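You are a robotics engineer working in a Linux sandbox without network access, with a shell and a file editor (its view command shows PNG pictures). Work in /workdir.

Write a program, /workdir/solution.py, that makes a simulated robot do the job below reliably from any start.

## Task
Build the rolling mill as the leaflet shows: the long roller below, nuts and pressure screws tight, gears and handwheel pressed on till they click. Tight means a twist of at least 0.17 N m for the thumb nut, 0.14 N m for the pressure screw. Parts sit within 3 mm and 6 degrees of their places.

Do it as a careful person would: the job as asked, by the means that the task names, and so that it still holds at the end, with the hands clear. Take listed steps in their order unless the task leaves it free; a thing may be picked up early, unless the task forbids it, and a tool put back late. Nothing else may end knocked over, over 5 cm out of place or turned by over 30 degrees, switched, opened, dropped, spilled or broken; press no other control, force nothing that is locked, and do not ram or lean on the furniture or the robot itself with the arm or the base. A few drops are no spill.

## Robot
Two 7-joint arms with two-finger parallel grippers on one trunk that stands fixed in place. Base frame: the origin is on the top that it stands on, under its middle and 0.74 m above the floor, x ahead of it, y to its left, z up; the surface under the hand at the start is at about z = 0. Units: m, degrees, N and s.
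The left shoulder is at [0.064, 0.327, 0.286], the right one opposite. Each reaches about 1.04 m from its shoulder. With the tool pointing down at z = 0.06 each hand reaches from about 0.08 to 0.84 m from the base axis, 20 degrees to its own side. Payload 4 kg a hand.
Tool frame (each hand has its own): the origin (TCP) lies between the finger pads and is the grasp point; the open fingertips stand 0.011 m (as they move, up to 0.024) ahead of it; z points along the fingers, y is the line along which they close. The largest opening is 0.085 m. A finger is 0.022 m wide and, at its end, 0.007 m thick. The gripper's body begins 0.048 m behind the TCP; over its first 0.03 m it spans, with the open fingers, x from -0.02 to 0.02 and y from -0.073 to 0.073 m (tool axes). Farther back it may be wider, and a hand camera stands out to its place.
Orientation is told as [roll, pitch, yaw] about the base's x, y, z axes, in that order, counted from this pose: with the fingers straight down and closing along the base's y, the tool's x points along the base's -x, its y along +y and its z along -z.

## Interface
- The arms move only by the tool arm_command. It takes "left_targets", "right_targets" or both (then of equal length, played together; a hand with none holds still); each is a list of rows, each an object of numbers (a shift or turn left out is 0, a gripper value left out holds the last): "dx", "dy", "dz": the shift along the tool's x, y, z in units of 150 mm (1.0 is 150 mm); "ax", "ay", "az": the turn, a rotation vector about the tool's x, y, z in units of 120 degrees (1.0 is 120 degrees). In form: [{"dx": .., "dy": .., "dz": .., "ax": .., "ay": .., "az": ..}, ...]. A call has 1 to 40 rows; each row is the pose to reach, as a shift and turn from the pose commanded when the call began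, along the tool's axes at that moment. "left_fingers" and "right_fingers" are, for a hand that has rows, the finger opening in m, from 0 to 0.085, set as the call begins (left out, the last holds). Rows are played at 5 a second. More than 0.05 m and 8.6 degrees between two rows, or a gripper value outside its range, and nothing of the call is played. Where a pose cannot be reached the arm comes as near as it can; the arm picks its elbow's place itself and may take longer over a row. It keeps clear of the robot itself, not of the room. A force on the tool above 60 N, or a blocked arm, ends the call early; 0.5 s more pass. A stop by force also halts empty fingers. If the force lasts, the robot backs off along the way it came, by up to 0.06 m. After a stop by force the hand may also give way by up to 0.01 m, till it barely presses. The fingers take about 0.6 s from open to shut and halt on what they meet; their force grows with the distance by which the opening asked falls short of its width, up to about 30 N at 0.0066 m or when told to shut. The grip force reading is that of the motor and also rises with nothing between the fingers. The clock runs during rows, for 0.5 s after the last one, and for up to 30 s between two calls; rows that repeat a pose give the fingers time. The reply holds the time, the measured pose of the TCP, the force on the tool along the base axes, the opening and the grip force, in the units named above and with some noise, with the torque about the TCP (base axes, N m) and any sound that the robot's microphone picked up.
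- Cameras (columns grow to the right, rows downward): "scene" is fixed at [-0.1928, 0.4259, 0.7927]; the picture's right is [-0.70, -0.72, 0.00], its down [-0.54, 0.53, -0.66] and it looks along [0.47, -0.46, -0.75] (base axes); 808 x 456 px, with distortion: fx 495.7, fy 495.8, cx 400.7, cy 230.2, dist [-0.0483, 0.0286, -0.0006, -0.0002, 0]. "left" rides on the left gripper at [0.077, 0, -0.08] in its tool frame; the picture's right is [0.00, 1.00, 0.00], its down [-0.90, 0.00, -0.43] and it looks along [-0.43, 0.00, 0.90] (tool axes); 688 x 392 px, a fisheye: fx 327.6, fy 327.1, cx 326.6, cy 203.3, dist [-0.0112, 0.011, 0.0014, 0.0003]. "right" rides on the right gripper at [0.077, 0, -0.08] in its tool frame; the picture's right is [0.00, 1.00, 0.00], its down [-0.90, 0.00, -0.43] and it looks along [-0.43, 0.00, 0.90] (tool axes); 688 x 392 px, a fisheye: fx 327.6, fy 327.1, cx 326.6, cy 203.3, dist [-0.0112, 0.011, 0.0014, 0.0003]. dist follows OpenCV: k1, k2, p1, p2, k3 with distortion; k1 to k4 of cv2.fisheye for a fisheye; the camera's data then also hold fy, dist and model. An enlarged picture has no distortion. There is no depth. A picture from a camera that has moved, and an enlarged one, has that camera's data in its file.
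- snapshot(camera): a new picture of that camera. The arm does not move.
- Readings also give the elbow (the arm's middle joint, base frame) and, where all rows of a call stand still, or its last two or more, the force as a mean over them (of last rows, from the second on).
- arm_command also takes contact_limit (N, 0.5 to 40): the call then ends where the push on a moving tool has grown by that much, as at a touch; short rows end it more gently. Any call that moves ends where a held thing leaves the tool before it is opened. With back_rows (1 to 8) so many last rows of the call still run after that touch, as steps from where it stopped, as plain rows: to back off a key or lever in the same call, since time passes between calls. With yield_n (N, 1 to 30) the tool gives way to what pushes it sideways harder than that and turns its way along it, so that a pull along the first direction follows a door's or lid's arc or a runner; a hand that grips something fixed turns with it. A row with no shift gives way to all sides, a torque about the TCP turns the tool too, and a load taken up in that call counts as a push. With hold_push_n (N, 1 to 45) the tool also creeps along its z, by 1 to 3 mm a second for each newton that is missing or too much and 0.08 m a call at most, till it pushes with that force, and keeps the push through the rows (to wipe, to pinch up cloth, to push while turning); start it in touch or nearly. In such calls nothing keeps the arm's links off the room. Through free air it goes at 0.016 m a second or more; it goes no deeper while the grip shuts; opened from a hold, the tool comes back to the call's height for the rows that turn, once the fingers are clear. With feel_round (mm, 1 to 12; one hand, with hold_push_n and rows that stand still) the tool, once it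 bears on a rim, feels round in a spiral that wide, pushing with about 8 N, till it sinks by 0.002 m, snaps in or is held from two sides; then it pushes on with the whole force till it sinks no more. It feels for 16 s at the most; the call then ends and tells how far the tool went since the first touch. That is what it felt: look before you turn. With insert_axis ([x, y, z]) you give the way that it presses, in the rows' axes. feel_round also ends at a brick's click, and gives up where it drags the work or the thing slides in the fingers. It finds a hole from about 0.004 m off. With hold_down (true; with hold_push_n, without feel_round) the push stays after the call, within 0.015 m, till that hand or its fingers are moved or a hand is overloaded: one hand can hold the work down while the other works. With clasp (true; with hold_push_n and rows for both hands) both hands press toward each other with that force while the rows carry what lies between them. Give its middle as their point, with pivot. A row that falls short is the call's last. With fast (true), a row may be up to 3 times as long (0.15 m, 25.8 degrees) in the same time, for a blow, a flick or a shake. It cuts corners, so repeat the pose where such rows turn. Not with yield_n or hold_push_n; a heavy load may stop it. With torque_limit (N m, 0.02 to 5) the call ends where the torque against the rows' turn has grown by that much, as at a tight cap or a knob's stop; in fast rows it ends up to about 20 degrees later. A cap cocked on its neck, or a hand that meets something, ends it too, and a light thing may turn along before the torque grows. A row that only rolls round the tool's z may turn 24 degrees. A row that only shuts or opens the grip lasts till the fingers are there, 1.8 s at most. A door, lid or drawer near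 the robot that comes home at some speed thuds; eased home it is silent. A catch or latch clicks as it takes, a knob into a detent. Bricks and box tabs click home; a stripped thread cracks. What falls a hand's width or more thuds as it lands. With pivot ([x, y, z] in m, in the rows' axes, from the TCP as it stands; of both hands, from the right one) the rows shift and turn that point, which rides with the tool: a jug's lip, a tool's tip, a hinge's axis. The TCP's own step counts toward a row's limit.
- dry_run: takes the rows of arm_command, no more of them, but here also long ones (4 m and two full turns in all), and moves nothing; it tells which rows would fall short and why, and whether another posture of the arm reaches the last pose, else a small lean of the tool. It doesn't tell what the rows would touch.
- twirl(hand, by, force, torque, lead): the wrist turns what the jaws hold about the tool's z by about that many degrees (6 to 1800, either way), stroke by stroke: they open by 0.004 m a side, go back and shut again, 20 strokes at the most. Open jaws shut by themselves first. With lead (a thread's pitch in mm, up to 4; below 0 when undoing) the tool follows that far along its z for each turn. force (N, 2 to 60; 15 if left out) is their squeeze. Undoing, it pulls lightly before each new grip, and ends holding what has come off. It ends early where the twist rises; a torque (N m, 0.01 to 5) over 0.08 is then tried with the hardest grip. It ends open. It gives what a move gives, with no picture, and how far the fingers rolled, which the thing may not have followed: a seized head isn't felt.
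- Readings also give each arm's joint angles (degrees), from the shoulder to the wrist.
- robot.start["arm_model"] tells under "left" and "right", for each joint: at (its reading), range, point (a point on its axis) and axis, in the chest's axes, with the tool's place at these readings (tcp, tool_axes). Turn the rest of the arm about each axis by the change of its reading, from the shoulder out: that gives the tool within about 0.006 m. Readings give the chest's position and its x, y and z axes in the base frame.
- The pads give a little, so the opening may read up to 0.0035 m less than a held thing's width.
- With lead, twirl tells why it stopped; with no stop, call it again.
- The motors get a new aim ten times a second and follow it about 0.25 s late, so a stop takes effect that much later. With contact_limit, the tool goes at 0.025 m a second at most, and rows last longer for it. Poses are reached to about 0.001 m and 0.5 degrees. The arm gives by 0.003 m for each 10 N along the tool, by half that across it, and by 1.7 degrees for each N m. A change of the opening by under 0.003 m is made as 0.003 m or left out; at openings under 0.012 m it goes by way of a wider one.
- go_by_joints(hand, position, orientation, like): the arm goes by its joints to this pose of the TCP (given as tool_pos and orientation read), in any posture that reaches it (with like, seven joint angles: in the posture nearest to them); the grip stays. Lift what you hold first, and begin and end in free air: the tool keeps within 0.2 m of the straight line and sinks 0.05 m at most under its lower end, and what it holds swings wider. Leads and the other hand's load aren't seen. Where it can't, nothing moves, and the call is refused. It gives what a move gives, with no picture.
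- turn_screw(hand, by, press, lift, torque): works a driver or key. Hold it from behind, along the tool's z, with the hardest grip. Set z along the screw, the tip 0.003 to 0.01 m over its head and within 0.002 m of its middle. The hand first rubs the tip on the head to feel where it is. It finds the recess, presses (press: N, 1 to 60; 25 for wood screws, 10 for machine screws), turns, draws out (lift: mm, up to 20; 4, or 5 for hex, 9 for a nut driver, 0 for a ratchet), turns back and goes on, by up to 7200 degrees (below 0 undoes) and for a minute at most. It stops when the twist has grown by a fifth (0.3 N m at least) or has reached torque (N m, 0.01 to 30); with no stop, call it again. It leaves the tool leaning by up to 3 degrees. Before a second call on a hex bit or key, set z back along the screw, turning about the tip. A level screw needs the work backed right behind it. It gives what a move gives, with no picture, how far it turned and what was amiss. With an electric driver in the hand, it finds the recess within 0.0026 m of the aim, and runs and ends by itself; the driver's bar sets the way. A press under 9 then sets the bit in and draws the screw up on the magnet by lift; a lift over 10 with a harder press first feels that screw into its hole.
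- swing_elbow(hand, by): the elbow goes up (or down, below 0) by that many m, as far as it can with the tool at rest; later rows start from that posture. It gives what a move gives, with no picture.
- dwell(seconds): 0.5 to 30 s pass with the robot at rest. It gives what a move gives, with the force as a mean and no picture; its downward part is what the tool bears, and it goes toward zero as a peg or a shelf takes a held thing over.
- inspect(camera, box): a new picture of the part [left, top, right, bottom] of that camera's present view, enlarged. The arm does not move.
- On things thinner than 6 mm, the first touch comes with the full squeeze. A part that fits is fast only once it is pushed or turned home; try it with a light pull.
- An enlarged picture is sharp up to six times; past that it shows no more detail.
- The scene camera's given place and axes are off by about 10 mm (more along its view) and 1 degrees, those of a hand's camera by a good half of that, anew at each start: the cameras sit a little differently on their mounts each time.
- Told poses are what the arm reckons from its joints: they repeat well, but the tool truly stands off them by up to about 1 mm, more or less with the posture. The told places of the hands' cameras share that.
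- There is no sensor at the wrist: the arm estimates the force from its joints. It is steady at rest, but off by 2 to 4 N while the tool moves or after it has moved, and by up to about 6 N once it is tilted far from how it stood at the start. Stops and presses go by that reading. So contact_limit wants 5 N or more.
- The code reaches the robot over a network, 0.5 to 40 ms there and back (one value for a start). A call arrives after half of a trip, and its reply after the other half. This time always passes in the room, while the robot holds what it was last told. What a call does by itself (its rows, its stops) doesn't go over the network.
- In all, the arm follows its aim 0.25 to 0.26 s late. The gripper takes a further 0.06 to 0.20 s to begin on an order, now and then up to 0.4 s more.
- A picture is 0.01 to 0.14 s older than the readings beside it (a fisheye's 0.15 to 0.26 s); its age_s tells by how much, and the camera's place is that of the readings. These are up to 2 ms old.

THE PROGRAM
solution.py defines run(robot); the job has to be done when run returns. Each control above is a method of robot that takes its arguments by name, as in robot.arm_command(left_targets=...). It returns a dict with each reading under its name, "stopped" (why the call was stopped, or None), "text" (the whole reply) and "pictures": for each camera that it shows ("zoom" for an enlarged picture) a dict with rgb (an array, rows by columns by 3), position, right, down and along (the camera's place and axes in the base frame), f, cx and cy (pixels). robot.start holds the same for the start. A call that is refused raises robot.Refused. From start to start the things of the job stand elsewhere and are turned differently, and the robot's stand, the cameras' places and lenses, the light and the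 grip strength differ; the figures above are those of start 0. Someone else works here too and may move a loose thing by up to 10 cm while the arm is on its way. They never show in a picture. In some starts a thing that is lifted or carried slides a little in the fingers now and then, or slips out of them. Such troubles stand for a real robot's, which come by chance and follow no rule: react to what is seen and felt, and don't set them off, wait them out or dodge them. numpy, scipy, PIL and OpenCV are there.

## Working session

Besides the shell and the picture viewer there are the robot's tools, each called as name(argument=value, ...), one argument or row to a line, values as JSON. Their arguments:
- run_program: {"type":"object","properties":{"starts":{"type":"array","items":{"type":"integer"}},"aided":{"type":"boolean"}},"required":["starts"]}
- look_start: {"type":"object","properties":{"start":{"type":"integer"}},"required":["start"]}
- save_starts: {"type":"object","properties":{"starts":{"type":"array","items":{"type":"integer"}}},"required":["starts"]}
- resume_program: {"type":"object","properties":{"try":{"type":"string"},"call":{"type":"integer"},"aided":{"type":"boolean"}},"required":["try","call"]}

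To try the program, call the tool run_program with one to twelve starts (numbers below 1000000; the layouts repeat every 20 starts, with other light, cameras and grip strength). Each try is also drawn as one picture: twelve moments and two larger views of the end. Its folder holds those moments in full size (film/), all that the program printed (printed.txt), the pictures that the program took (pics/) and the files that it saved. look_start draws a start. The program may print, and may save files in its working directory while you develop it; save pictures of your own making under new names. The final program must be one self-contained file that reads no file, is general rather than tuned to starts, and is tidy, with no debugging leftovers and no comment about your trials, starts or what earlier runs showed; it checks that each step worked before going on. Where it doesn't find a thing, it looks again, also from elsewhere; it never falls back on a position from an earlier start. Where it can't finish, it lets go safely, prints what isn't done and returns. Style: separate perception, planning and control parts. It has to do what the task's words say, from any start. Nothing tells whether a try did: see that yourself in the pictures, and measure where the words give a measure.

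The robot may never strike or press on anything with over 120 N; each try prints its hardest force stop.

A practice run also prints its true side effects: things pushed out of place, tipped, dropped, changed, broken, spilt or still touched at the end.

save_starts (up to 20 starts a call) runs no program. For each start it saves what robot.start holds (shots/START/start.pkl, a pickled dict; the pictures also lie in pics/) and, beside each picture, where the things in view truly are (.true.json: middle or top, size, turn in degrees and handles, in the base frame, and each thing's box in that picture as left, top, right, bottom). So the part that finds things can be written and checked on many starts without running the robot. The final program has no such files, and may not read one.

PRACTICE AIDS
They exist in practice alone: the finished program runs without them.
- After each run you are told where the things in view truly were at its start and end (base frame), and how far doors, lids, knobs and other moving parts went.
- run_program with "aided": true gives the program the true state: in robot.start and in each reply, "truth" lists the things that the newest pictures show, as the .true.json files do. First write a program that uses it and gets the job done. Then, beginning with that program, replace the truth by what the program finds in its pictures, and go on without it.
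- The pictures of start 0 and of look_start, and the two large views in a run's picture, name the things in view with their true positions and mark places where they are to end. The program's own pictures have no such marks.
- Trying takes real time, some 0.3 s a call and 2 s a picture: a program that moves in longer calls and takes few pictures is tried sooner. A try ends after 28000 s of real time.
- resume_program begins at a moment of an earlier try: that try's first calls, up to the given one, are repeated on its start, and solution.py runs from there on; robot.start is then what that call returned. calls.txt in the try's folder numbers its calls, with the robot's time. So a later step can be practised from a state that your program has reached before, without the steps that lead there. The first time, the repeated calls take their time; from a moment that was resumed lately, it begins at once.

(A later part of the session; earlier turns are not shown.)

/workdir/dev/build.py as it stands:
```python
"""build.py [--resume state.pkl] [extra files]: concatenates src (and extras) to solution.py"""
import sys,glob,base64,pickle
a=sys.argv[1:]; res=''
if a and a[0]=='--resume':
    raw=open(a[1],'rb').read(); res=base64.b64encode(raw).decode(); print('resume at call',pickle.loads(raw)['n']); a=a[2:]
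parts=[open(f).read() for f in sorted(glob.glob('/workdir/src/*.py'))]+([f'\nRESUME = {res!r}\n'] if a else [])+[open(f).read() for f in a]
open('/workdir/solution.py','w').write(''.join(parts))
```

```bash
cd /workdir; cat src/h_job.py
```

```text
# ======================================================================================
# Control: looking at the bench
# ======================================================================================

BENCH_GUESSES = ((300, 0, 0), (330, 100, 0), (330, -100, 0))
BENCH_MATCH = 0.45


class Crew:
    """Both hands, of which one works at a time, and what they have seen of the bench."""

    def __init__(self, robot):
        link = Link(robot)
        self.hands = self.left, self.right = Hand(link, "left"), Hand(link, "right")
        self.hand, self.scene = self.left, Scene()

    def park(self):
        self.hand.travel(self.hand.arm.parked(), self.scene.bodies())

    def call_on(self, hand):
        """Makes room for this hand to work."""
        if hand is not self.hand:
            self.park()
            self.hand = hand

    def look_at(self, target, radius, tool):
        """The views, one or none, that the working hand gets of the target from that pose."""
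        route = None if tool is None else self.hand.route_to(tool, self.scene.bodies())
        if route is None:
            return []
        self.hand.take_route(route)
        return [self.hand.look(target, radius)]

    def look_along(self, sight, target, distance, radius, near=None):
        hand = self.hand
        near = hand.pose if near is None else near
        tool = best_viewpoint(hand.arm, near, target, distance, sight, hand.opening, self.scene.bodies())
        return self.look_at(target, radius, tool)

    def look_around(self, target, distance, radius, first_heading=0):
        return [view for heading in first_heading + np.array([0, 120, 240])
                for view in self.look_along(slanted(heading, 22), target, distance, radius)]

    def find_bench(self):
        """Finds the board roughly, from high above."""
        for hand in (self.right, self.left):
            hand.go_by_joints(hand.arm.parked())
        for guess in np.array(BENCH_GUESSES, float):
            self.left.go_by_joints(viewpoint(guess, 500, -Z, 0))
            bench, score = find_bench(self.left.look(guess, 520))
            if score > BENCH_MATCH:
                self.left.arm.base = self.right.arm.base = inverse(bench)
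                return
        raise Trouble("the board with the mill's frame is not to be seen")

    def calibrate(self):
        """Fits the working arm and its camera to views of the mill's frame."""
        arm, middle, views = self.hand.arm, POST_TOP / 2 * Z, []
        headings = np.repeat((0, 90, 180, 270), 2) * arm.side
        for extra in (0, 30):
            for heading, distance, slant in zip(headings, (250, 300, 240, 330) * 2, (5, 35, 35, 0, 0, 25, 35, 0)):
                tool = viewpoint(middle, distance + extra, slanted(heading, slant), heading)
                room = hand_clearance(arm, tool, self.hand.opening, self.scene.bodies(), AMPLE_ROOM)
                if arm.strain([tool])[0] < 4 and room >= AMPLE_ROOM:
                    views += self.look_at(middle, 105, tool)
            if calibrate(arm, views) >= 4:
                return
        raise Trouble(f"the {self.hand.side} camera does not find the mill's frame")

    def sweep(self, slant=22):
        """Views of the working hand's half of the table, each place from two sides."""
        side = self.hand.arm.side
        tiles = [np.array([x, side * y, 15.0]) for x, y in ((15, 105), (15, 315), (-165, 315), (-165, 105))]
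        return [view for heading, order in ((-90 * side, tiles), (90 * side, tiles[::-1])) for tile in order
                for view in self.look_along(slanted(heading, slant), tile, 330, 150)]

    def take_in(self, views):
        if views:
            self.scene.update(views, self.hand.arm.surroundings()[:1] + ROOM)

    def get_ready(self):
        self.find_bench()
        views = []
        for hand in self.hands:
            self.call_on(hand)
            self.calibrate()
            views += self.sweep()
        self.scene.loose = parts_in_holders()
        self.take_in(views)

    def search_near(self, kind, point):
        """Looks for a part that was last known to be at that point, or above it."""
        for distance, radius, heading in ((330, 150, 0), (240, 100, 60)):
            if self.scene.missing[kind]:
                self.take_in(self.look_around(np.r_[point[:2], 20], distance, radius, heading))

    def search_everywhere(self, seat, slant):
        """Looks the whole table over; the parts that would fit the seat are sought afresh."""
        views = []
        for hand in sorted(self.hands, key=lambda hand: hand is not self.hand):
            self.call_on(hand)
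            views += self.sweep(slant)
        self.scene.forget_parts_for(seat)
        self.take_in(views)

    def inspect(self, part):
        """The part as it is seen from two sides, or from five if it is not right where it was
        put; None if it is nowhere near."""
        radius, others = part.shape.radius + 20, self.scene.bodies()
        x, y, _ = part.place - apply(self.hand.pose, CAMERA_PLACE)
        heading = np.degrees(np.arctan2(y, x))
        views = [self.hand.look(part.place, radius)]
        views += self.look_along(slanted(heading + 150, 25), part.place, 230, radius)
        seen = followed(part, views, others)
        if seen is None or max(gap_between(seen.pose, part.pose) / np.array([2.5, 5])) > 1:
            seen = followed(part, views + self.look_around(part.place, 230, radius, heading + 90), others)
        return seen


# ======================================================================================
# Control: bringing one part to its place
# ======================================================================================

TORQUE_RESERVE, TWIRLS = 1.5, 7
FIRST_PUSH, HARDEST_PUSH = 30, 40


class Errand:
    """Carries out one transfer. The load is the part in the tool's axes while it is held; the
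    way out is the pose to which the hand withdraws before it goes anywhere else."""

    def __init__(self, crew, transfer):
        self.crew, self.scene, self.transfer = crew, crew.scene, transfer
        self.hand = next(hand for hand in crew.hands if hand.arm is transfer.arm)
        self.name, self.left_behind = transfer.part.kind.name, transfer.part
        self.load = self.way_out = None
        self.mill, self.is_fast = np.eye(4), False

    def carry_out(self):
        self.crew.call_on(self.hand)
        stance = self.transfer.putting
        if self.transfer.is_in_place:
            self.scene.loose.remove(self.transfer.part)
        else:
            self.pick_up(self.look_closely())
            self.put(stance)
        if stance.seat.lead:
            self.screw_tight(stance)
        elif stance.seat.catch and not self.is_fast:
            self.push_home(stance.seat)

    def look_closely(self):
        """Brings the open hand over the part; gives the part as it lies now."""
        hand, taking = self.hand, self.transfer.taking
        part = self.transfer.part.at(taking.pose)
        above, radius = drawn_off(taking.tool, HOVER * Z), part.shape.radius + 25
        sight = unit(part.place - apply(above, CAMERA_PLACE))
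        views = self.crew.look_along(unit(sight * (-0.3, -0.3, 1)), part.place, 190, radius, above)
        hand.open_for(taking.grip.width)
        hand.travel(above, self.scene.bodies())
        views.append(hand.look(part.place, radius))
        self.scene.loose.remove(self.transfer.part)
        seen = followed(part, views, self.scene.bodies())
        if seen is None or gap_between(seen.pose, part.pose)[1] > 12:
            raise Mishap(f"the {self.name} does not lie as it did")
        return seen

    def pick_up(self, part):
        hand, grip = self.hand, self.transfer.taking.grip
        tool, self.way_out = part.pose @ grip.pose, hand.pose
        hand.ease(drawn_off(tool, 22 * Z), 5)
        if hand.ease(tool, 2.5) > 2:
            raise Trouble(f"the fingers met something at the {self.name}")
        if not hand.grip():
            raise Trouble(f"the {self.name} is not between the fingers")
        x, _, z = apply(inverse(hand.pose), part.place) - inverse(grip.pose)[:3, 3]
        self.load = part.at(shift(x, 0, z) @ inverse(grip.pose))
        self.way_out = moved(tool, HOVER * Z)
        self.back_out()

    def back_out(self):
        """Draws the hand straight out, and then unwinds it if it has been twirling."""
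        hand, way_out = self.hand, self.way_out
        if way_out is None:
            return
        if hand.ease(pose_of(hand.pose[:3, :3], way_out[:3, 3]), 5, TUG) > 5:
            raise Trouble(f"the {hand.side} hand does not come free")
        self.way_out = None
        if gap_between(hand.pose, way_out)[1] > 20:
            hand.go_by_joints(way_out)

    def aim(self, stance):
        """Looks at load and mill together; gives the tool's pose that would seat the load."""
        hand, load = self.hand, self.load
        view = hand.look(apply(hand.pose, load.place), load.shape.radius + 40)
        if not hand.is_holding:
            raise Mishap(f"the {self.name} is no longer between the fingers")
        seen, share = seen_in_hand(load, view, self.scene.bodies())
        if share > CONFIRMED:
            self.load = load = load.at(load.kind.nearest_alike(seen.pose, inverse(stance.grip.pose)))
        self.mill = mill_shift(view, self.scene.mounted + [load.at(view.tool @ load.pose)])
        return self.mill @ stance.pose @ inverse(load.pose)

    def feed(self, seat, seated, rest):
        """Feeds the load into its guide till it has only the rest to go, feeling around where
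        it catches. Gives the seated pose as that has shown it to be."""
        hand, way = self.hand, np.array(seat.way, float)
        for _ in range(3):
            if hand.ease(seat.out(seated, rest), 1.25) < 2:
                return seated
            hand.feel_for_hole(-way)
            offset = hand.pose[:3, 3] - seated[:3, 3]
            seated = moved(seated, offset - (offset @ way) * way)
            if offset @ way < rest + 1:
                return seated
        raise Trouble(f"the {self.name} does not go into its place")

    def put(self, stance):
        hand, seat, clicks_before = self.hand, stance.seat, self.hand.link.clicks
        gate = seat.out(stance.pose @ inverse(self.load.pose), seat.clear)
        hand.travel(gate, self.scene.bodies(), self.load)
        seated = self.aim(stance)
        self.way_out = seat.out(seated, seat.clear + 10)
        if seat.entry:
            hand.ease(seat.out(seated, seat.entry + 5), 4)
            seated = self.feed(seat, self.aim(stance), stance.drop + seat.catch)
        else:
            hand.ease(seat.out(seated, stance.drop), 2.5)
        self.way_out = seat.out(seated, seat.clear + 10)
        if seat.lead:
            hand.slide(seat.out(seated, seat.catch - 2), 0.5, contact_limit=TOUCH)
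        elif seat.catch:
            with reported_trouble():
                hand.push_till_click(-np.array(seat.way), FIRST_PUSH)
            self.is_fast = hand.link.clicks > clicks_before
        self.let_go()

    def come_before(self, seat, tool):
        """Brings the empty hand to where it can go straight in to that pose at the seat."""
        self.hand.travel(seat.out(tool, seat.clear), self.scene.bodies() + [self.left_behind])
        self.way_out = self.hand.pose

    def screw_tight(self, stance):
        """Twirls the part that sits on its thread; the hand is set over it anew for each go."""
        hand, seat, tool = self.hand, stance.seat, self.mill @ stance.tool
        if self.way_out is None:
            hand.open_for(stance.grip.width)
            self.come_before(seat, tool)
        self.left_behind = seat.kind.at(seat.out(stance.pose, seat.catch / 2))
        self.way_out = seat.out(tool, seat.clear + 30)
        for _ in range(TWIRLS):
            hand.ease(seat.kind.nearest_alike(seat.out(tool, 2), hand.pose), 2)
            self.is_fast = hand.twirl(TORQUE_RESERVE * seat.torque, seat.lead)
            if self.is_fast:
                return
        raise Trouble(f"the {self.name} does not get tight")

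    def push_home(self, seat):
        """Pushes the part along its shaft with the fingertips, which bear more than a grip does."""
        hand, clicks_before = self.hand, self.hand.link.clicks
        pushing = pushing_pose(hand.arm, seat, self.scene.bodies())
        self.back_out()
        hand.open_for(ASTRIDE_SHAFT - FINGER_ROOM)
        self.come_before(seat, pushing)
        hand.ease(seat.out(pushing, seat.catch), 2)
        hand.push_till_click(-np.array(seat.way), HARDEST_PUSH)
        self.left_behind, self.is_fast = seat.kind.at(seat.pose), hand.link.clicks > clicks_before
        if not self.is_fast:
            raise Trouble(f"the {self.name} does not click")

    def let_go(self):
        if self.load:
            self.left_behind, self.load = self.load.at(self.hand.pose @ self.load.pose), None
        if self.way_out is not None:
            self.hand.release()
            place = drawn_off(self.hand.pose, (self.way_out - self.hand.pose)[:3, 3])[:3, 3]
            self.way_out = pose_of(self.way_out[:3, :3], place)

    def put_back(self):
        self.back_out()
        self.put(self.transfer.taking)

    def lower_till_touch(self):
        if self.way_out is None:
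            self.way_out = self.hand.pose
        self.hand.ease(moved(self.hand.pose, -self.hand.pose[2, 3] * Z), 3)

    def withdraw(self):
        """Gets the hand empty and free. What it still holds goes back where it came from, or
        else is set down below."""
        for way in (self.put_back, self.lower_till_touch):
            if self.load and self.hand.is_holding:
                with reported_trouble():
                    way()
        with reported_trouble():
            self.let_go()
            self.back_out()


# ======================================================================================
# Control: the job
# ======================================================================================

ATTEMPTS, ATTEMPTS_PER_SEARCH = 19, 5
MISHAPS_BY_CHANCE = 3


@contextmanager
def reported_trouble():
    """Lets the job go on after a trouble, which is printed and put into the list."""
    troubles = []
    try:
        yield troubles
    except Trouble as trouble:
        print(f"Trouble: {trouble}.")
        troubles.append(trouble)


def plan_for(crew, seat, shunned):
    """The next transfer for the seat; if there is none, the whole table is looked over anew."""
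    for slant in (None, 22, 8, 32):
        if slant:
            crew.search_everywhere(seat, slant)
        arms = {hand.arm: 0 if hand is crew.hand else 0.5 for hand in crew.hands}
        transfer = next_transfer(crew.scene, arms, shunned, seat)
        if transfer:
            return transfer
    raise Trouble(f"no {seat.kind.name} is found that a hand could bring")


def find_again(crew, errand, went_well):
    """The errand's part, if it is seen in or near the seat that it was meant for. A part that
    lies elsewhere goes into the scene."""
    seat, last = errand.transfer.putting.seat, errand.left_behind
    seated = last.at(errand.transfer.putting.pose)
    if went_well or errand.is_fast or seat.guides(last):
        seen = crew.inspect(last if seat.catch and not errand.is_fast else seated)
        if seen:
            return seen
    crew.search_near(last.kind, last.place)
    fell_on_seat = crew.scene.missing[last.kind] and np.linalg.norm((last.place - seated.place)[:2]) < 20
    return crew.inspect(seated) if fell_on_seat else None


def take_stock(crew, errand, seat, went_well):
    """Finds out where the errand has left its part; tells whether that is the seat. A part
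    that has clicked home needs no look."""
    seated = errand.transfer.part.at(errand.transfer.putting.pose)
    seen = seated if errand.is_fast and not seat.lead else find_again(crew, errand, went_well)
    if seen and errand.transfer.putting.seat is seat and seat.holds(seen) and (errand.is_fast or not seat.catch):
        crew.scene.mounted.append(seated)
        return True
    crew.scene.add(filter(None, [seen]))
    return False


def fill(crew, seat):
    """Runs errands till the seat has its part. Unless chance has spoilt an errand, the next ones
    go about it in another way."""
    shunned, mishaps = [], 0
    for attempt in range(1, ATTEMPTS + 1):
        errand = Errand(crew, plan_for(crew, seat, shunned))
        with reported_trouble() as troubles:
            errand.carry_out()
        by_chance = any(isinstance(trouble, Mishap) for trouble in troubles)
        mishaps += by_chance
        if not by_chance or mishaps > MISHAPS_BY_CHANCE:
            shunned += [errand.transfer.taking.tool, errand.transfer.putting.tool]
        errand.withdraw()
        with reported_trouble():
            if take_stock(crew, errand, seat, went_well=not troubles):
                return
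            if attempt % ATTEMPTS_PER_SEARCH == 0:
                crew.search_everywhere(seat, 15)
    raise Trouble(f"the {seat.name} could not be mounted")


def run(robot):
    crew = Crew(robot)
    with reported_trouble():
        crew.get_ready()
        for seat in SEATS:
            fill(crew, seat)
    with reported_trouble():
        crew.park()
    not_done = [seat.name for seat in SEATS[len(crew.scene.mounted):]]
    print(f"Not done: {', '.join(not_done)}." if not_done else "The rolling mill is built.")
```

```bash
cd /workdir; python dev/build.py dev/spy.py; wc -l solution.py
```

```text
2264 solution.py
```

run_program(
  starts=[40,42,44,32,54,35,36,37,58,59],
)

```text
start 40: the program ran to its end; ended at 2059 s after 675 calls; force stops 0; side effects: none; picture: runs/033_start40/film.png
truly, at the start (base frame, m): short bearing block middle [0.128, 0.174, 0.007], turned -6.0 degrees; tall bearing block middle [0.231, 0.079, 0.027], turned 124.0 degrees; short bearing block middle [0.23, 0.222, 0.019], turned -90.0 degrees; short bearing block middle [0.312, 0.274, 0.019], turned 59.0 degrees; tall bearing block middle [0.353, 0.054, 0.027], turned -171.0 degrees; short bearing block middle [0.292, 0.222, 0.019], turned -90.0 degrees; long roller middle [0.38, 0.158, 0.027], turned 180.0 degrees; short roller middle [0.4, -0.254, 0.027], turned 180.0 degrees; top bridge middle [0.323, -0.248, 0.027], turned -90.0 degrees; brass gear middle [0.245, -0.224, 0.027], turned 180.0 degrees; black gear middle [0.245, -0.279, 0.027], turned 180.0 degrees; handwheel middle [0.245, -0.34, 0.05], turned 180.0 degrees; thumb nut middle [0.165, -0.1, 0.008], turned -178.0 degrees; pressure screw middle [0.121, -0.241, 0.011], turned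 -139.0 degrees; thumb nut middle [0.242, 0.147, 0.02], turned -123.0 degrees; pressure screw middle [0.198, 0.021, 0.021], turned -154.0 degrees
truly, at the end (base frame, m): short bearing block middle [0.325, -0.004, 0.053], turned -90.0 degrees; tall bearing block middle [0.324, -0.004, 0.075], turned -90.0 degrees; short bearing block middle [0.324, -0.089, 0.098], turned -90.0 degrees; short bearing block middle [0.325, -0.088, 0.053], turned 90.0 degrees; tall bearing block middle [0.324, -0.088, 0.075], turned -90.0 degrees; short bearing block middle [0.324, -0.004, 0.098], turned 90.0 degrees; long roller middle [0.325, -0.06, 0.06], turned 180.0 degrees; short roller middle [0.324, -0.052, 0.09], turned 180.0 degrees; top bridge middle [0.325, -0.047, 0.115], turned -90.0 degrees; brass gear middle [0.325, -0.106, 0.06], turned 177.0 degrees; black gear middle [0.324, -0.106, 0.09], turned 1.0 degrees; handwheel middle [0.325, -0.121, 0.06], turned 6.0 degrees; thumb nut middle [0.301, -0.005, 0.126], turned 164.0 degrees; pressure screw middle [0.325, -0.089, 0.133], turned 88.0 degrees; thumb nut middle [0.348, -0.089, 0.126], turned 79.0 degrees; pressure screw middle [0.325, -0.005, 0.133], turned -74.0 degrees
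The rolling mill is built.

start 42: the program ran to its end; ended at 2473 s after 816 calls; force stops 0; side effects: none; picture: runs/033_start42/film.png
truly, at the start (base frame, m): short bearing block middle [0.191, 0.089, 0.019], turned 38.0 degrees; tall bearing block middle [0.217, -0.047, 0.027], turned -83.0 degrees; short bearing block middle [0.23, 0.222, 0.019], turned -90.0 degrees; short bearing block middle [0.177, 0.26, 0.013], turned -151.0 degrees; tall bearing block middle [0.295, 0.099, 0.027], turned -78.0 degrees; short bearing block middle [0.292, 0.222, 0.019], turned -90.0 degrees; long roller middle [0.38, 0.158, 0.027], turned 180.0 degrees; short roller middle [0.4, -0.254, 0.027], turned 180.0 degrees; top bridge middle [0.323, -0.248, 0.027], turned -90.0 degrees; brass gear middle [0.245, -0.224, 0.027], turned 180.0 degrees; black gear middle [0.245, -0.279, 0.027], turned 180.0 degrees; handwheel middle [0.245, -0.34, 0.05], turned 180.0 degrees; thumb nut middle [0.182, 0.0, 0.012], turned -29.0 degrees; pressure screw middle [0.115, -0.196, 0.011], turned 171.0 degrees; thumb nut middle [0.177, -0.17, 0.009], turned 16.0 degrees; pressure screw middle [0.151, -0.117, 0.011], turned -136.0 degrees
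truly, at the end (base frame, m): short bearing block middle [0.325, -0.088, 0.053], turned -90.0 degrees; tall bearing block middle [0.325, -0.004, 0.075], turned -90.0 degrees; short bearing block middle [0.325, -0.004, 0.098], turned 90.0 degrees; short bearing block middle [0.325, -0.004, 0.053], turned -90.0 degrees; tall bearing block middle [0.325, -0.088, 0.075], turned 90.0 degrees; short bearing block middle [0.326, -0.088, 0.098], turned 90.0 degrees; long roller middle [0.325, -0.059, 0.06], turned 180.0 degrees; short roller middle [0.325, -0.052, 0.09], turned 0.0 degrees; top bridge middle [0.326, -0.047, 0.115], turned -90.0 degrees; brass gear middle [0.325, -0.106, 0.06], turned 180.0 degrees; black gear middle [0.325, -0.107, 0.09], turned 3.0 degrees; handwheel middle [0.325, -0.12, 0.06], turned 171.0 degrees; thumb nut middle [0.302, -0.004, 0.126], turned 13.0 degrees; pressure screw middle [0.326, -0.005, 0.133], turned 50.0 degrees; thumb nut middle [0.349, -0.088, 0.126], turned -179.0 degrees; pressure screw middle [0.326, -0.089, 0.133], turned -51.0 degrees
Trouble: the part has slipped from the fingers.
Trouble: the part has slipped from the fingers.
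The rolling mill is built.

start 44: the program ran to its end; ended at 2180 s after 716 calls; force stops 0; side effects: none; picture: runs/033_start44/film.png
truly, at the start (base frame, m): short bearing block middle [0.231, -0.032, 0.019], turned -156.0 degrees; tall bearing block middle [0.157, 0.283, 0.011], turned 138.0 degrees; short bearing block middle [0.23, 0.322, 0.019], turned -90.0 degrees; short bearing block middle [0.28, 0.194, 0.019], turned -105.0 degrees; tall bearing block middle [0.388, 0.148, 0.027], turned 65.0 degrees; short bearing block middle [0.292, 0.322, 0.019], turned -90.0 degrees; long roller middle [0.38, 0.258, 0.027], turned 180.0 degrees; short roller middle [0.4, -0.154, 0.027], turned 180.0 degrees; top bridge middle [0.323, -0.148, 0.027], turned -90.0 degrees; brass gear middle [0.245, -0.124, 0.027], turned 180.0 degrees; black gear middle [0.245, -0.179, 0.027], turned 180.0 degrees; handwheel middle [0.245, -0.24, 0.05], turned 180.0 degrees; thumb nut middle [0.22, -0.087, 0.02], turned 75.0 degrees; pressure screw middle [0.156, 0.186, 0.01], turned 156.0 degrees; thumb nut middle [0.146, -0.158, 0.008], turned -85.0 degrees; pressure screw middle [0.142, -0.084, 0.011], turned 144.0 degrees
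truly, at the end (base frame, m): short bearing block middle [0.325, 0.095, 0.053], turned -90.0 degrees; tall bearing block middle [0.325, 0.095, 0.075], turned 90.0 degrees; short bearing block middle [0.325, 0.095, 0.098], turned 90.0 degrees; short bearing block middle [0.325, 0.011, 0.053], turned -90.0 degrees; tall bearing block middle [0.325, 0.011, 0.075], turned 90.0 degrees; short bearing block middle [0.325, 0.011, 0.098], turned 90.0 degrees; long roller middle [0.325, 0.04, 0.06], turned 180.0 degrees; short roller middle [0.325, 0.048, 0.09], turned 180.0 degrees; top bridge middle [0.325, 0.053, 0.115], turned 90.0 degrees; brass gear middle [0.325, -0.006, 0.06], turned 178.0 degrees; black gear middle [0.325, -0.006, 0.09], turned 178.0 degrees; handwheel middle [0.325, -0.021, 0.06], turned 180.0 degrees; thumb nut middle [0.348, 0.011, 0.126], turned 116.0 degrees; pressure screw middle [0.325, 0.095, 0.133], turned -47.0 degrees; thumb nut middle [0.302, 0.095, 0.126], turned -14.0 degrees; pressure screw middle [0.325, 0.011, 0.133], turned 54.0 degrees
The rolling mill is built.

start 32: the program ran to its end; ended at 2407 s after 793 calls; force stops 0; side effects: none; picture: runs/033_start32/film.png
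truly, at the start (base frame, m): short bearing block middle [0.255, 0.154, 0.019], turned 167.0 degrees; tall bearing block middle [0.167, 0.213, 0.015], turned 104.0 degrees; short bearing block middle [0.23, 0.322, 0.019], turned -90.0 degrees; short bearing block middle [0.336, 0.321, 0.019], turned 1.0 degrees; tall bearing block middle [0.332, 0.266, 0.027], turned 144.0 degrees; short bearing block middle [0.292, 0.322, 0.019], turned -90.0 degrees; long roller middle [0.38, 0.258, 0.027], turned 180.0 degrees; short roller middle [0.4, -0.154, 0.027], turned 180.0 degrees; top bridge middle [0.323, -0.148, 0.027], turned -90.0 degrees; brass gear middle [0.245, -0.124, 0.027], turned 180.0 degrees; black gear middle [0.245, -0.179, 0.027], turned 180.0 degrees; handwheel middle [0.245, -0.24, 0.05], turned 180.0 degrees; thumb nut middle [0.177, 0.139, 0.008], turned -131.0 degrees; pressure screw middle [0.246, -0.04, 0.023], turned -168.0 degrees; thumb nut middle [0.174, 0.032, 0.012], turned 92.0 degrees; pressure screw middle [0.173, -0.101, 0.011], turned -60.0 degrees
truly, at the end (base frame, m): short bearing block middle [0.325, 0.012, 0.053], turned -90.0 degrees; tall bearing block middle [0.325, 0.096, 0.075], turned -90.0 degrees; short bearing block middle [0.325, 0.096, 0.098], turned 90.0 degrees; short bearing block middle [0.325, 0.096, 0.053], turned -90.0 degrees; tall bearing block middle [0.325, 0.012, 0.075], turned -90.0 degrees; short bearing block middle [0.325, 0.012, 0.098], turned 90.0 degrees; long roller middle [0.325, 0.04, 0.06], turned 180.0 degrees; short roller middle [0.325, 0.048, 0.09], turned 180.0 degrees; top bridge middle [0.325, 0.053, 0.115], turned 90.0 degrees; brass gear middle [0.325, -0.006, 0.06], turned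 140.0 degrees; black gear middle [0.325, -0.007, 0.09], turned 178.0 degrees; handwheel middle [0.325, -0.021, 0.06], turned -180.0 degrees; thumb nut middle [0.348, 0.011, 0.126], turned -157.0 degrees; pressure screw middle [0.325, 0.011, 0.133], turned -40.0 degrees; thumb nut middle [0.302, 0.095, 0.126], turned -11.0 degrees; pressure screw middle [0.325, 0.095, 0.133], turned 87.0 degrees
The rolling mill is built.

start 54: the program ran to its end; ended at 3558 s after 1244 calls; force stops 0; side effects: none; picture: runs/033_start54/film.png
truly, at the start (base frame, m): short bearing block middle [0.1, 0.234, 0.007], turned 4.0 degrees; tall bearing block middle [0.168, 0.251, 0.027], turned 82.0 degrees; short bearing block middle [0.18, 0.372, 0.019], turned -90.0 degrees; short bearing block middle [0.314, 0.411, 0.019], turned 12.0 degrees; tall bearing block middle [0.277, 0.008, 0.027], turned -9.0 degrees; short bearing block middle [0.242, 0.372, 0.019], turned -90.0 degrees; long roller middle [0.33, 0.308, 0.027], turned 180.0 degrees; short roller middle [0.35, -0.104, 0.027], turned 180.0 degrees; top bridge middle [0.273, -0.098, 0.027], turned -90.0 degrees; brass gear middle [0.195, -0.074, 0.027], turned 180.0 degrees; black gear middle [0.195, -0.129, 0.027], turned 180.0 degrees; handwheel middle [0.195, -0.19, 0.05], turned 180.0 degrees; thumb nut middle [0.2, 0.01, 0.02], turned 126.0 degrees; pressure screw middle [0.102, 0.16, 0.011], turned 159.0 degrees; thumb nut middle [0.143, -0.022, 0.02], turned 94.0 degrees; pressure screw middle [0.102, -0.095, 0.011], turned -79.0 degrees
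truly, at the end (base frame, m): short bearing block middle [0.275, 0.145, 0.053], turned 90.0 degrees; tall bearing block middle [0.275, 0.145, 0.075], turned -90.0 degrees; short bearing block middle [0.275, 0.145, 0.098], turned -90.0 degrees; short bearing block middle [0.275, 0.061, 0.053], turned -90.0 degrees; tall bearing block middle [0.275, 0.061, 0.075], turned 90.0 degrees; short bearing block middle [0.275, 0.061, 0.098], turned -90.0 degrees; long roller middle [0.275, 0.09, 0.06], turned -180.0 degrees; short roller middle [0.275, 0.098, 0.09], turned 180.0 degrees; top bridge middle [0.275, 0.103, 0.115], turned -90.0 degrees; brass gear middle [0.275, 0.043, 0.06], turned -180.0 degrees; black gear middle [0.275, 0.043, 0.09], turned 176.0 degrees; handwheel middle [0.275, 0.029, 0.06], turned 176.0 degrees; thumb nut middle [0.252, 0.145, 0.126], turned 6.0 degrees; pressure screw middle [0.275, 0.145, 0.133], turned -140.0 degrees; thumb nut middle [0.298, 0.061, 0.126], turned 117.0 degrees; pressure screw middle [0.275, 0.061, 0.133], turned -163.0 degrees
Trouble: the part has slipped from the fingers.
Trouble: the part has slipped from the fingers.
The rolling mill is built.

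start 35: the program ran to its end; ended at 2035 s after 651 calls; force stops 0; side effects: none; picture: runs/033_start35/film.png
truly, at the start (base frame, m): short bearing block middle [0.23, 0.142, 0.019], turned -90.0 degrees; tall bearing block middle [0.151, 0.127, 0.015], turned -80.0 degrees; short bearing block middle [0.23, 0.272, 0.019], turned -90.0 degrees; short bearing block middle [0.271, 0.091, 0.019], turned 69.0 degrees; tall bearing block middle [0.323, 0.131, 0.027], turned -6.0 degrees; short bearing block middle [0.292, 0.272, 0.019], turned -90.0 degrees; long roller middle [0.38, 0.208, 0.027], turned 180.0 degrees; short roller middle [0.4, -0.204, 0.027], turned 180.0 degrees; top bridge middle [0.323, -0.198, 0.027], turned -90.0 degrees; brass gear middle [0.245, -0.174, 0.027], turned 180.0 degrees; black gear middle [0.245, -0.229, 0.027], turned 180.0 degrees; handwheel middle [0.245, -0.29, 0.05], turned 180.0 degrees; thumb nut middle [0.174, 0.069, 0.008], turned -2.0 degrees; pressure screw middle [0.168, 0.249, 0.01], turned 90.0 degrees; thumb nut middle [0.134, -0.137, 0.008], turned 54.0 degrees; pressure screw middle [0.127, -0.062, 0.011], turned -2.0 degrees
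truly, at the end (base frame, m): short bearing block middle [0.325, -0.039, 0.053], turned 90.0 degrees; tall bearing block middle [0.325, -0.039, 0.075], turned 89.0 degrees; short bearing block middle [0.325, 0.045, 0.098], turned 90.0 degrees; short bearing block middle [0.325, 0.045, 0.053], turned 90.0 degrees; tall bearing block middle [0.325, 0.045, 0.075], turned 90.0 degrees; short bearing block middle [0.325, -0.039, 0.098], turned -90.0 degrees; long roller middle [0.325, -0.01, 0.06], turned 180.0 degrees; short roller middle [0.325, -0.002, 0.09], turned 180.0 degrees; top bridge middle [0.325, 0.003, 0.115], turned -90.0 degrees; brass gear middle [0.325, -0.057, 0.06], turned 179.0 degrees; black gear middle [0.325, -0.057, 0.09], turned 177.0 degrees; handwheel middle [0.325, -0.071, 0.06], turned 180.0 degrees; thumb nut middle [0.348, -0.039, 0.126], turned -30.0 degrees; pressure screw middle [0.326, 0.045, 0.133], turned -13.0 degrees; thumb nut middle [0.302, 0.045, 0.126], turned 101.0 degrees; pressure screw middle [0.325, -0.039, 0.133], turned -127.0 degrees
The rolling mill is built.

start 36: the program ran to its end; ended at 2091 s after 673 calls; force stops 0; side effects: none; picture: runs/033_start36/film.png
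truly, at the start (base frame, m): short bearing block middle [0.196, 0.16, 0.019], turned -45.0 degrees; tall bearing block middle [0.211, 0.214, 0.027], turned -54.0 degrees; short bearing block middle [0.23, 0.272, 0.019], turned -90.0 degrees; short bearing block middle [0.292, 0.142, 0.019], turned -90.0 degrees; tall bearing block middle [0.357, 0.109, 0.027], turned 176.0 degrees; short bearing block middle [0.292, 0.272, 0.019], turned -90.0 degrees; long roller middle [0.38, 0.208, 0.027], turned 180.0 degrees; short roller middle [0.4, -0.204, 0.027], turned 180.0 degrees; top bridge middle [0.323, -0.198, 0.027], turned -90.0 degrees; brass gear middle [0.245, -0.174, 0.027], turned 180.0 degrees; black gear middle [0.245, -0.229, 0.027], turned 180.0 degrees; handwheel middle [0.245, -0.29, 0.05], turned 180.0 degrees; thumb nut middle [0.169, -0.043, 0.008], turned 56.0 degrees; pressure screw middle [0.15, 0.007, 0.01], turned -136.0 degrees; thumb nut middle [0.245, -0.097, 0.02], turned 47.0 degrees; pressure screw middle [0.162, -0.178, 0.011], turned -23.0 degrees
truly, at the end (base frame, m): short bearing block middle [0.325, 0.046, 0.053], turned 90.0 degrees; tall bearing block middle [0.325, 0.046, 0.075], turned 90.0 degrees; short bearing block middle [0.325, -0.039, 0.098], turned 90.0 degrees; short bearing block middle [0.325, -0.039, 0.053], turned -90.0 degrees; tall bearing block middle [0.325, -0.039, 0.075], turned -90.0 degrees; short bearing block middle [0.325, 0.045, 0.098], turned 90.0 degrees; long roller middle [0.325, -0.01, 0.06], turned 180.0 degrees; short roller middle [0.325, -0.002, 0.09], turned 180.0 degrees; top bridge middle [0.325, 0.003, 0.115], turned -90.0 degrees; brass gear middle [0.325, -0.056, 0.06], turned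 2.0 degrees; black gear middle [0.325, -0.057, 0.09], turned 171.0 degrees; handwheel middle [0.325, -0.071, 0.06], turned 180.0 degrees; thumb nut middle [0.302, 0.045, 0.126], turned 58.0 degrees; pressure screw middle [0.325, -0.039, 0.133], turned 130.0 degrees; thumb nut middle [0.348, -0.039, 0.126], turned -149.0 degrees; pressure screw middle [0.325, 0.045, 0.133], turned -70.0 degrees
Trouble: the part has slipped from the fingers.
The rolling mill is built.

start 37: the program ran to its end; ended at 2240 s after 728 calls; force stops 0; side effects: none; picture: runs/033_start37/film.png
truly, at the start (base frame, m): short bearing block middle [0.182, 0.034, 0.016], turned 41.0 degrees; tall bearing block middle [0.146, 0.114, 0.015], turned -90.0 degrees; short bearing block middle [0.23, 0.172, 0.019], turned -90.0 degrees; short bearing block middle [0.306, -0.007, 0.019], turned -46.0 degrees; tall bearing block middle [0.429, 0.124, 0.027], turned -4.0 degrees; short bearing block middle [0.292, 0.172, 0.019], turned -90.0 degrees; long roller middle [0.38, 0.108, 0.027], turned 180.0 degrees; short roller middle [0.4, -0.304, 0.027], turned 180.0 degrees; top bridge middle [0.323, -0.298, 0.027], turned -90.0 degrees; brass gear middle [0.245, -0.274, 0.027], turned 180.0 degrees; black gear middle [0.245, -0.329, 0.027], turned 180.0 degrees; handwheel middle [0.245, -0.39, 0.05], turned 180.0 degrees; thumb nut middle [0.124, 0.064, 0.008], turned 80.0 degrees; pressure screw middle [0.169, -0.121, 0.015], turned 162.0 degrees; thumb nut middle [0.143, -0.208, 0.008], turned -127.0 degrees; pressure screw middle [0.172, -0.03, 0.016], turned 170.0 degrees
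truly, at the end (base frame, m): short bearing block middle [0.325, -0.054, 0.053], turned -90.0 degrees; tall bearing block middle [0.326, -0.139, 0.075], turned 90.0 degrees; short bearing block middle [0.326, -0.139, 0.098], turned -90.0 degrees; short bearing block middle [0.326, -0.139, 0.053], turned -90.0 degrees; tall bearing block middle [0.325, -0.054, 0.075], turned 90.0 degrees; short bearing block middle [0.325, -0.054, 0.098], turned 90.0 degrees; long roller middle [0.325, -0.11, 0.06], turned -180.0 degrees; short roller middle [0.325, -0.102, 0.09], turned 180.0 degrees; top bridge middle [0.325, -0.097, 0.115], turned -90.0 degrees; brass gear middle [0.326, -0.156, 0.06], turned 177.0 degrees; black gear middle [0.325, -0.157, 0.09], turned 178.0 degrees; handwheel middle [0.326, -0.171, 0.06], turned -180.0 degrees; thumb nut middle [0.348, -0.139, 0.126], turned 59.0 degrees; pressure screw middle [0.325, -0.139, 0.133], turned -40.0 degrees; thumb nut middle [0.302, -0.055, 0.126], turned -83.0 degrees; pressure screw middle [0.325, -0.055, 0.133], turned -47.0 degrees
The rolling mill is built.

start 58: the program ran to its end; ended at 2199 s after 713 calls; force stops 0; side effects: none; picture: runs/033_start58/film.png
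truly, at the start (base frame, m): short bearing block middle [0.167, 0.063, 0.007], turned 88.0 degrees; tall bearing block middle [0.165, 0.014, 0.015], turned -159.0 degrees; short bearing block middle [0.23, 0.272, 0.019], turned -90.0 degrees; short bearing block middle [0.387, 0.094, 0.019], turned 65.0 degrees; tall bearing block middle [0.428, 0.272, 0.027], turned 147.0 degrees; short bearing block middle [0.292, 0.272, 0.019], turned -90.0 degrees; long roller middle [0.38, 0.208, 0.027], turned 180.0 degrees; short roller middle [0.4, -0.204, 0.027], turned 180.0 degrees; top bridge middle [0.323, -0.198, 0.027], turned -90.0 degrees; brass gear middle [0.245, -0.174, 0.027], turned 180.0 degrees; black gear middle [0.245, -0.229, 0.027], turned 180.0 degrees; handwheel middle [0.245, -0.29, 0.05], turned 180.0 degrees; thumb nut middle [0.161, 0.184, 0.008], turned 61.0 degrees; pressure screw middle [0.144, 0.134, 0.011], turned 10.0 degrees; thumb nut middle [0.243, 0.002, 0.02], turned -89.0 degrees; pressure screw middle [0.124, -0.165, 0.011], turned -9.0 degrees
truly, at the end (base frame, m): short bearing block middle [0.325, -0.039, 0.053], turned 90.0 degrees; tall bearing block middle [0.325, -0.039, 0.075], turned -90.0 degrees; short bearing block middle [0.325, 0.045, 0.098], turned 90.0 degrees; short bearing block middle [0.325, 0.045, 0.053], turned 90.0 degrees; tall bearing block middle [0.325, 0.045, 0.075], turned -90.0 degrees; short bearing block middle [0.325, -0.039, 0.098], turned 89.0 degrees; long roller middle [0.325, -0.01, 0.06], turned 180.0 degrees; short roller middle [0.325, -0.002, 0.09], turned 180.0 degrees; top bridge middle [0.325, 0.003, 0.115], turned -90.0 degrees; brass gear middle [0.325, -0.057, 0.06], turned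 161.0 degrees; black gear middle [0.324, -0.057, 0.09], turned 6.0 degrees; handwheel middle [0.324, -0.071, 0.06], turned 180.0 degrees; thumb nut middle [0.302, 0.045, 0.126], turned 75.0 degrees; pressure screw middle [0.325, -0.039, 0.133], turned 5.0 degrees; thumb nut middle [0.348, -0.039, 0.126], turned 63.0 degrees; pressure screw middle [0.325, 0.045, 0.133], turned 162.0 degrees
The rolling mill is built.

start 59: the program ran to its end; ended at 2263 s after 726 calls; force stops 0; side effects: none; picture: runs/033_start59/film.png
truly, at the start (base frame, m): short bearing block middle [0.177, 0.235, 0.007], turned 2.0 degrees; tall bearing block middle [0.238, 0.179, 0.027], turned 97.0 degrees; short bearing block middle [0.23, 0.272, 0.019], turned -90.0 degrees; short bearing block middle [0.332, 0.111, 0.019], turned -13.0 degrees; tall bearing block middle [0.328, 0.183, 0.027], turned 95.0 degrees; short bearing block middle [0.292, 0.272, 0.019], turned -90.0 degrees; long roller middle [0.38, 0.208, 0.027], turned 180.0 degrees; short roller middle [0.4, -0.204, 0.027], turned 180.0 degrees; top bridge middle [0.323, -0.198, 0.027], turned -90.0 degrees; brass gear middle [0.245, -0.174, 0.027], turned 180.0 degrees; black gear middle [0.245, -0.229, 0.027], turned 180.0 degrees; handwheel middle [0.245, -0.29, 0.05], turned 180.0 degrees; thumb nut middle [0.155, -0.053, 0.008], turned -107.0 degrees; pressure screw middle [0.169, -0.118, 0.011], turned 94.0 degrees; thumb nut middle [0.237, 0.069, 0.02], turned 1.0 degrees; pressure screw middle [0.237, 0.013, 0.023], turned 43.0 degrees
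truly, at the end (base frame, m): short bearing block middle [0.326, 0.046, 0.053], turned 90.0 degrees; tall bearing block middle [0.325, -0.039, 0.075], turned -90.0 degrees; short bearing block middle [0.325, -0.039, 0.098], turned 90.0 degrees; short bearing block middle [0.325, -0.039, 0.053], turned 90.0 degrees; tall bearing block middle [0.325, 0.046, 0.075], turned 90.0 degrees; short bearing block middle [0.325, 0.046, 0.098], turned 90.0 degrees; long roller middle [0.325, -0.01, 0.06], turned 180.0 degrees; short roller middle [0.325, -0.002, 0.09], turned 180.0 degrees; top bridge middle [0.325, 0.003, 0.115], turned -90.0 degrees; brass gear middle [0.325, -0.056, 0.06], turned 8.0 degrees; black gear middle [0.325, -0.056, 0.09], turned 14.0 degrees; handwheel middle [0.325, -0.071, 0.06], turned 180.0 degrees; thumb nut middle [0.302, 0.045, 0.126], turned -72.0 degrees; pressure screw middle [0.325, -0.039, 0.133], turned -52.0 degrees; thumb nut middle [0.348, -0.039, 0.126], turned 33.0 degrees; pressure screw middle [0.325, 0.045, 0.133], turned -145.0 degrees
Trouble: the pressure screw does not lie as it did.
The rolling mill is built.
```

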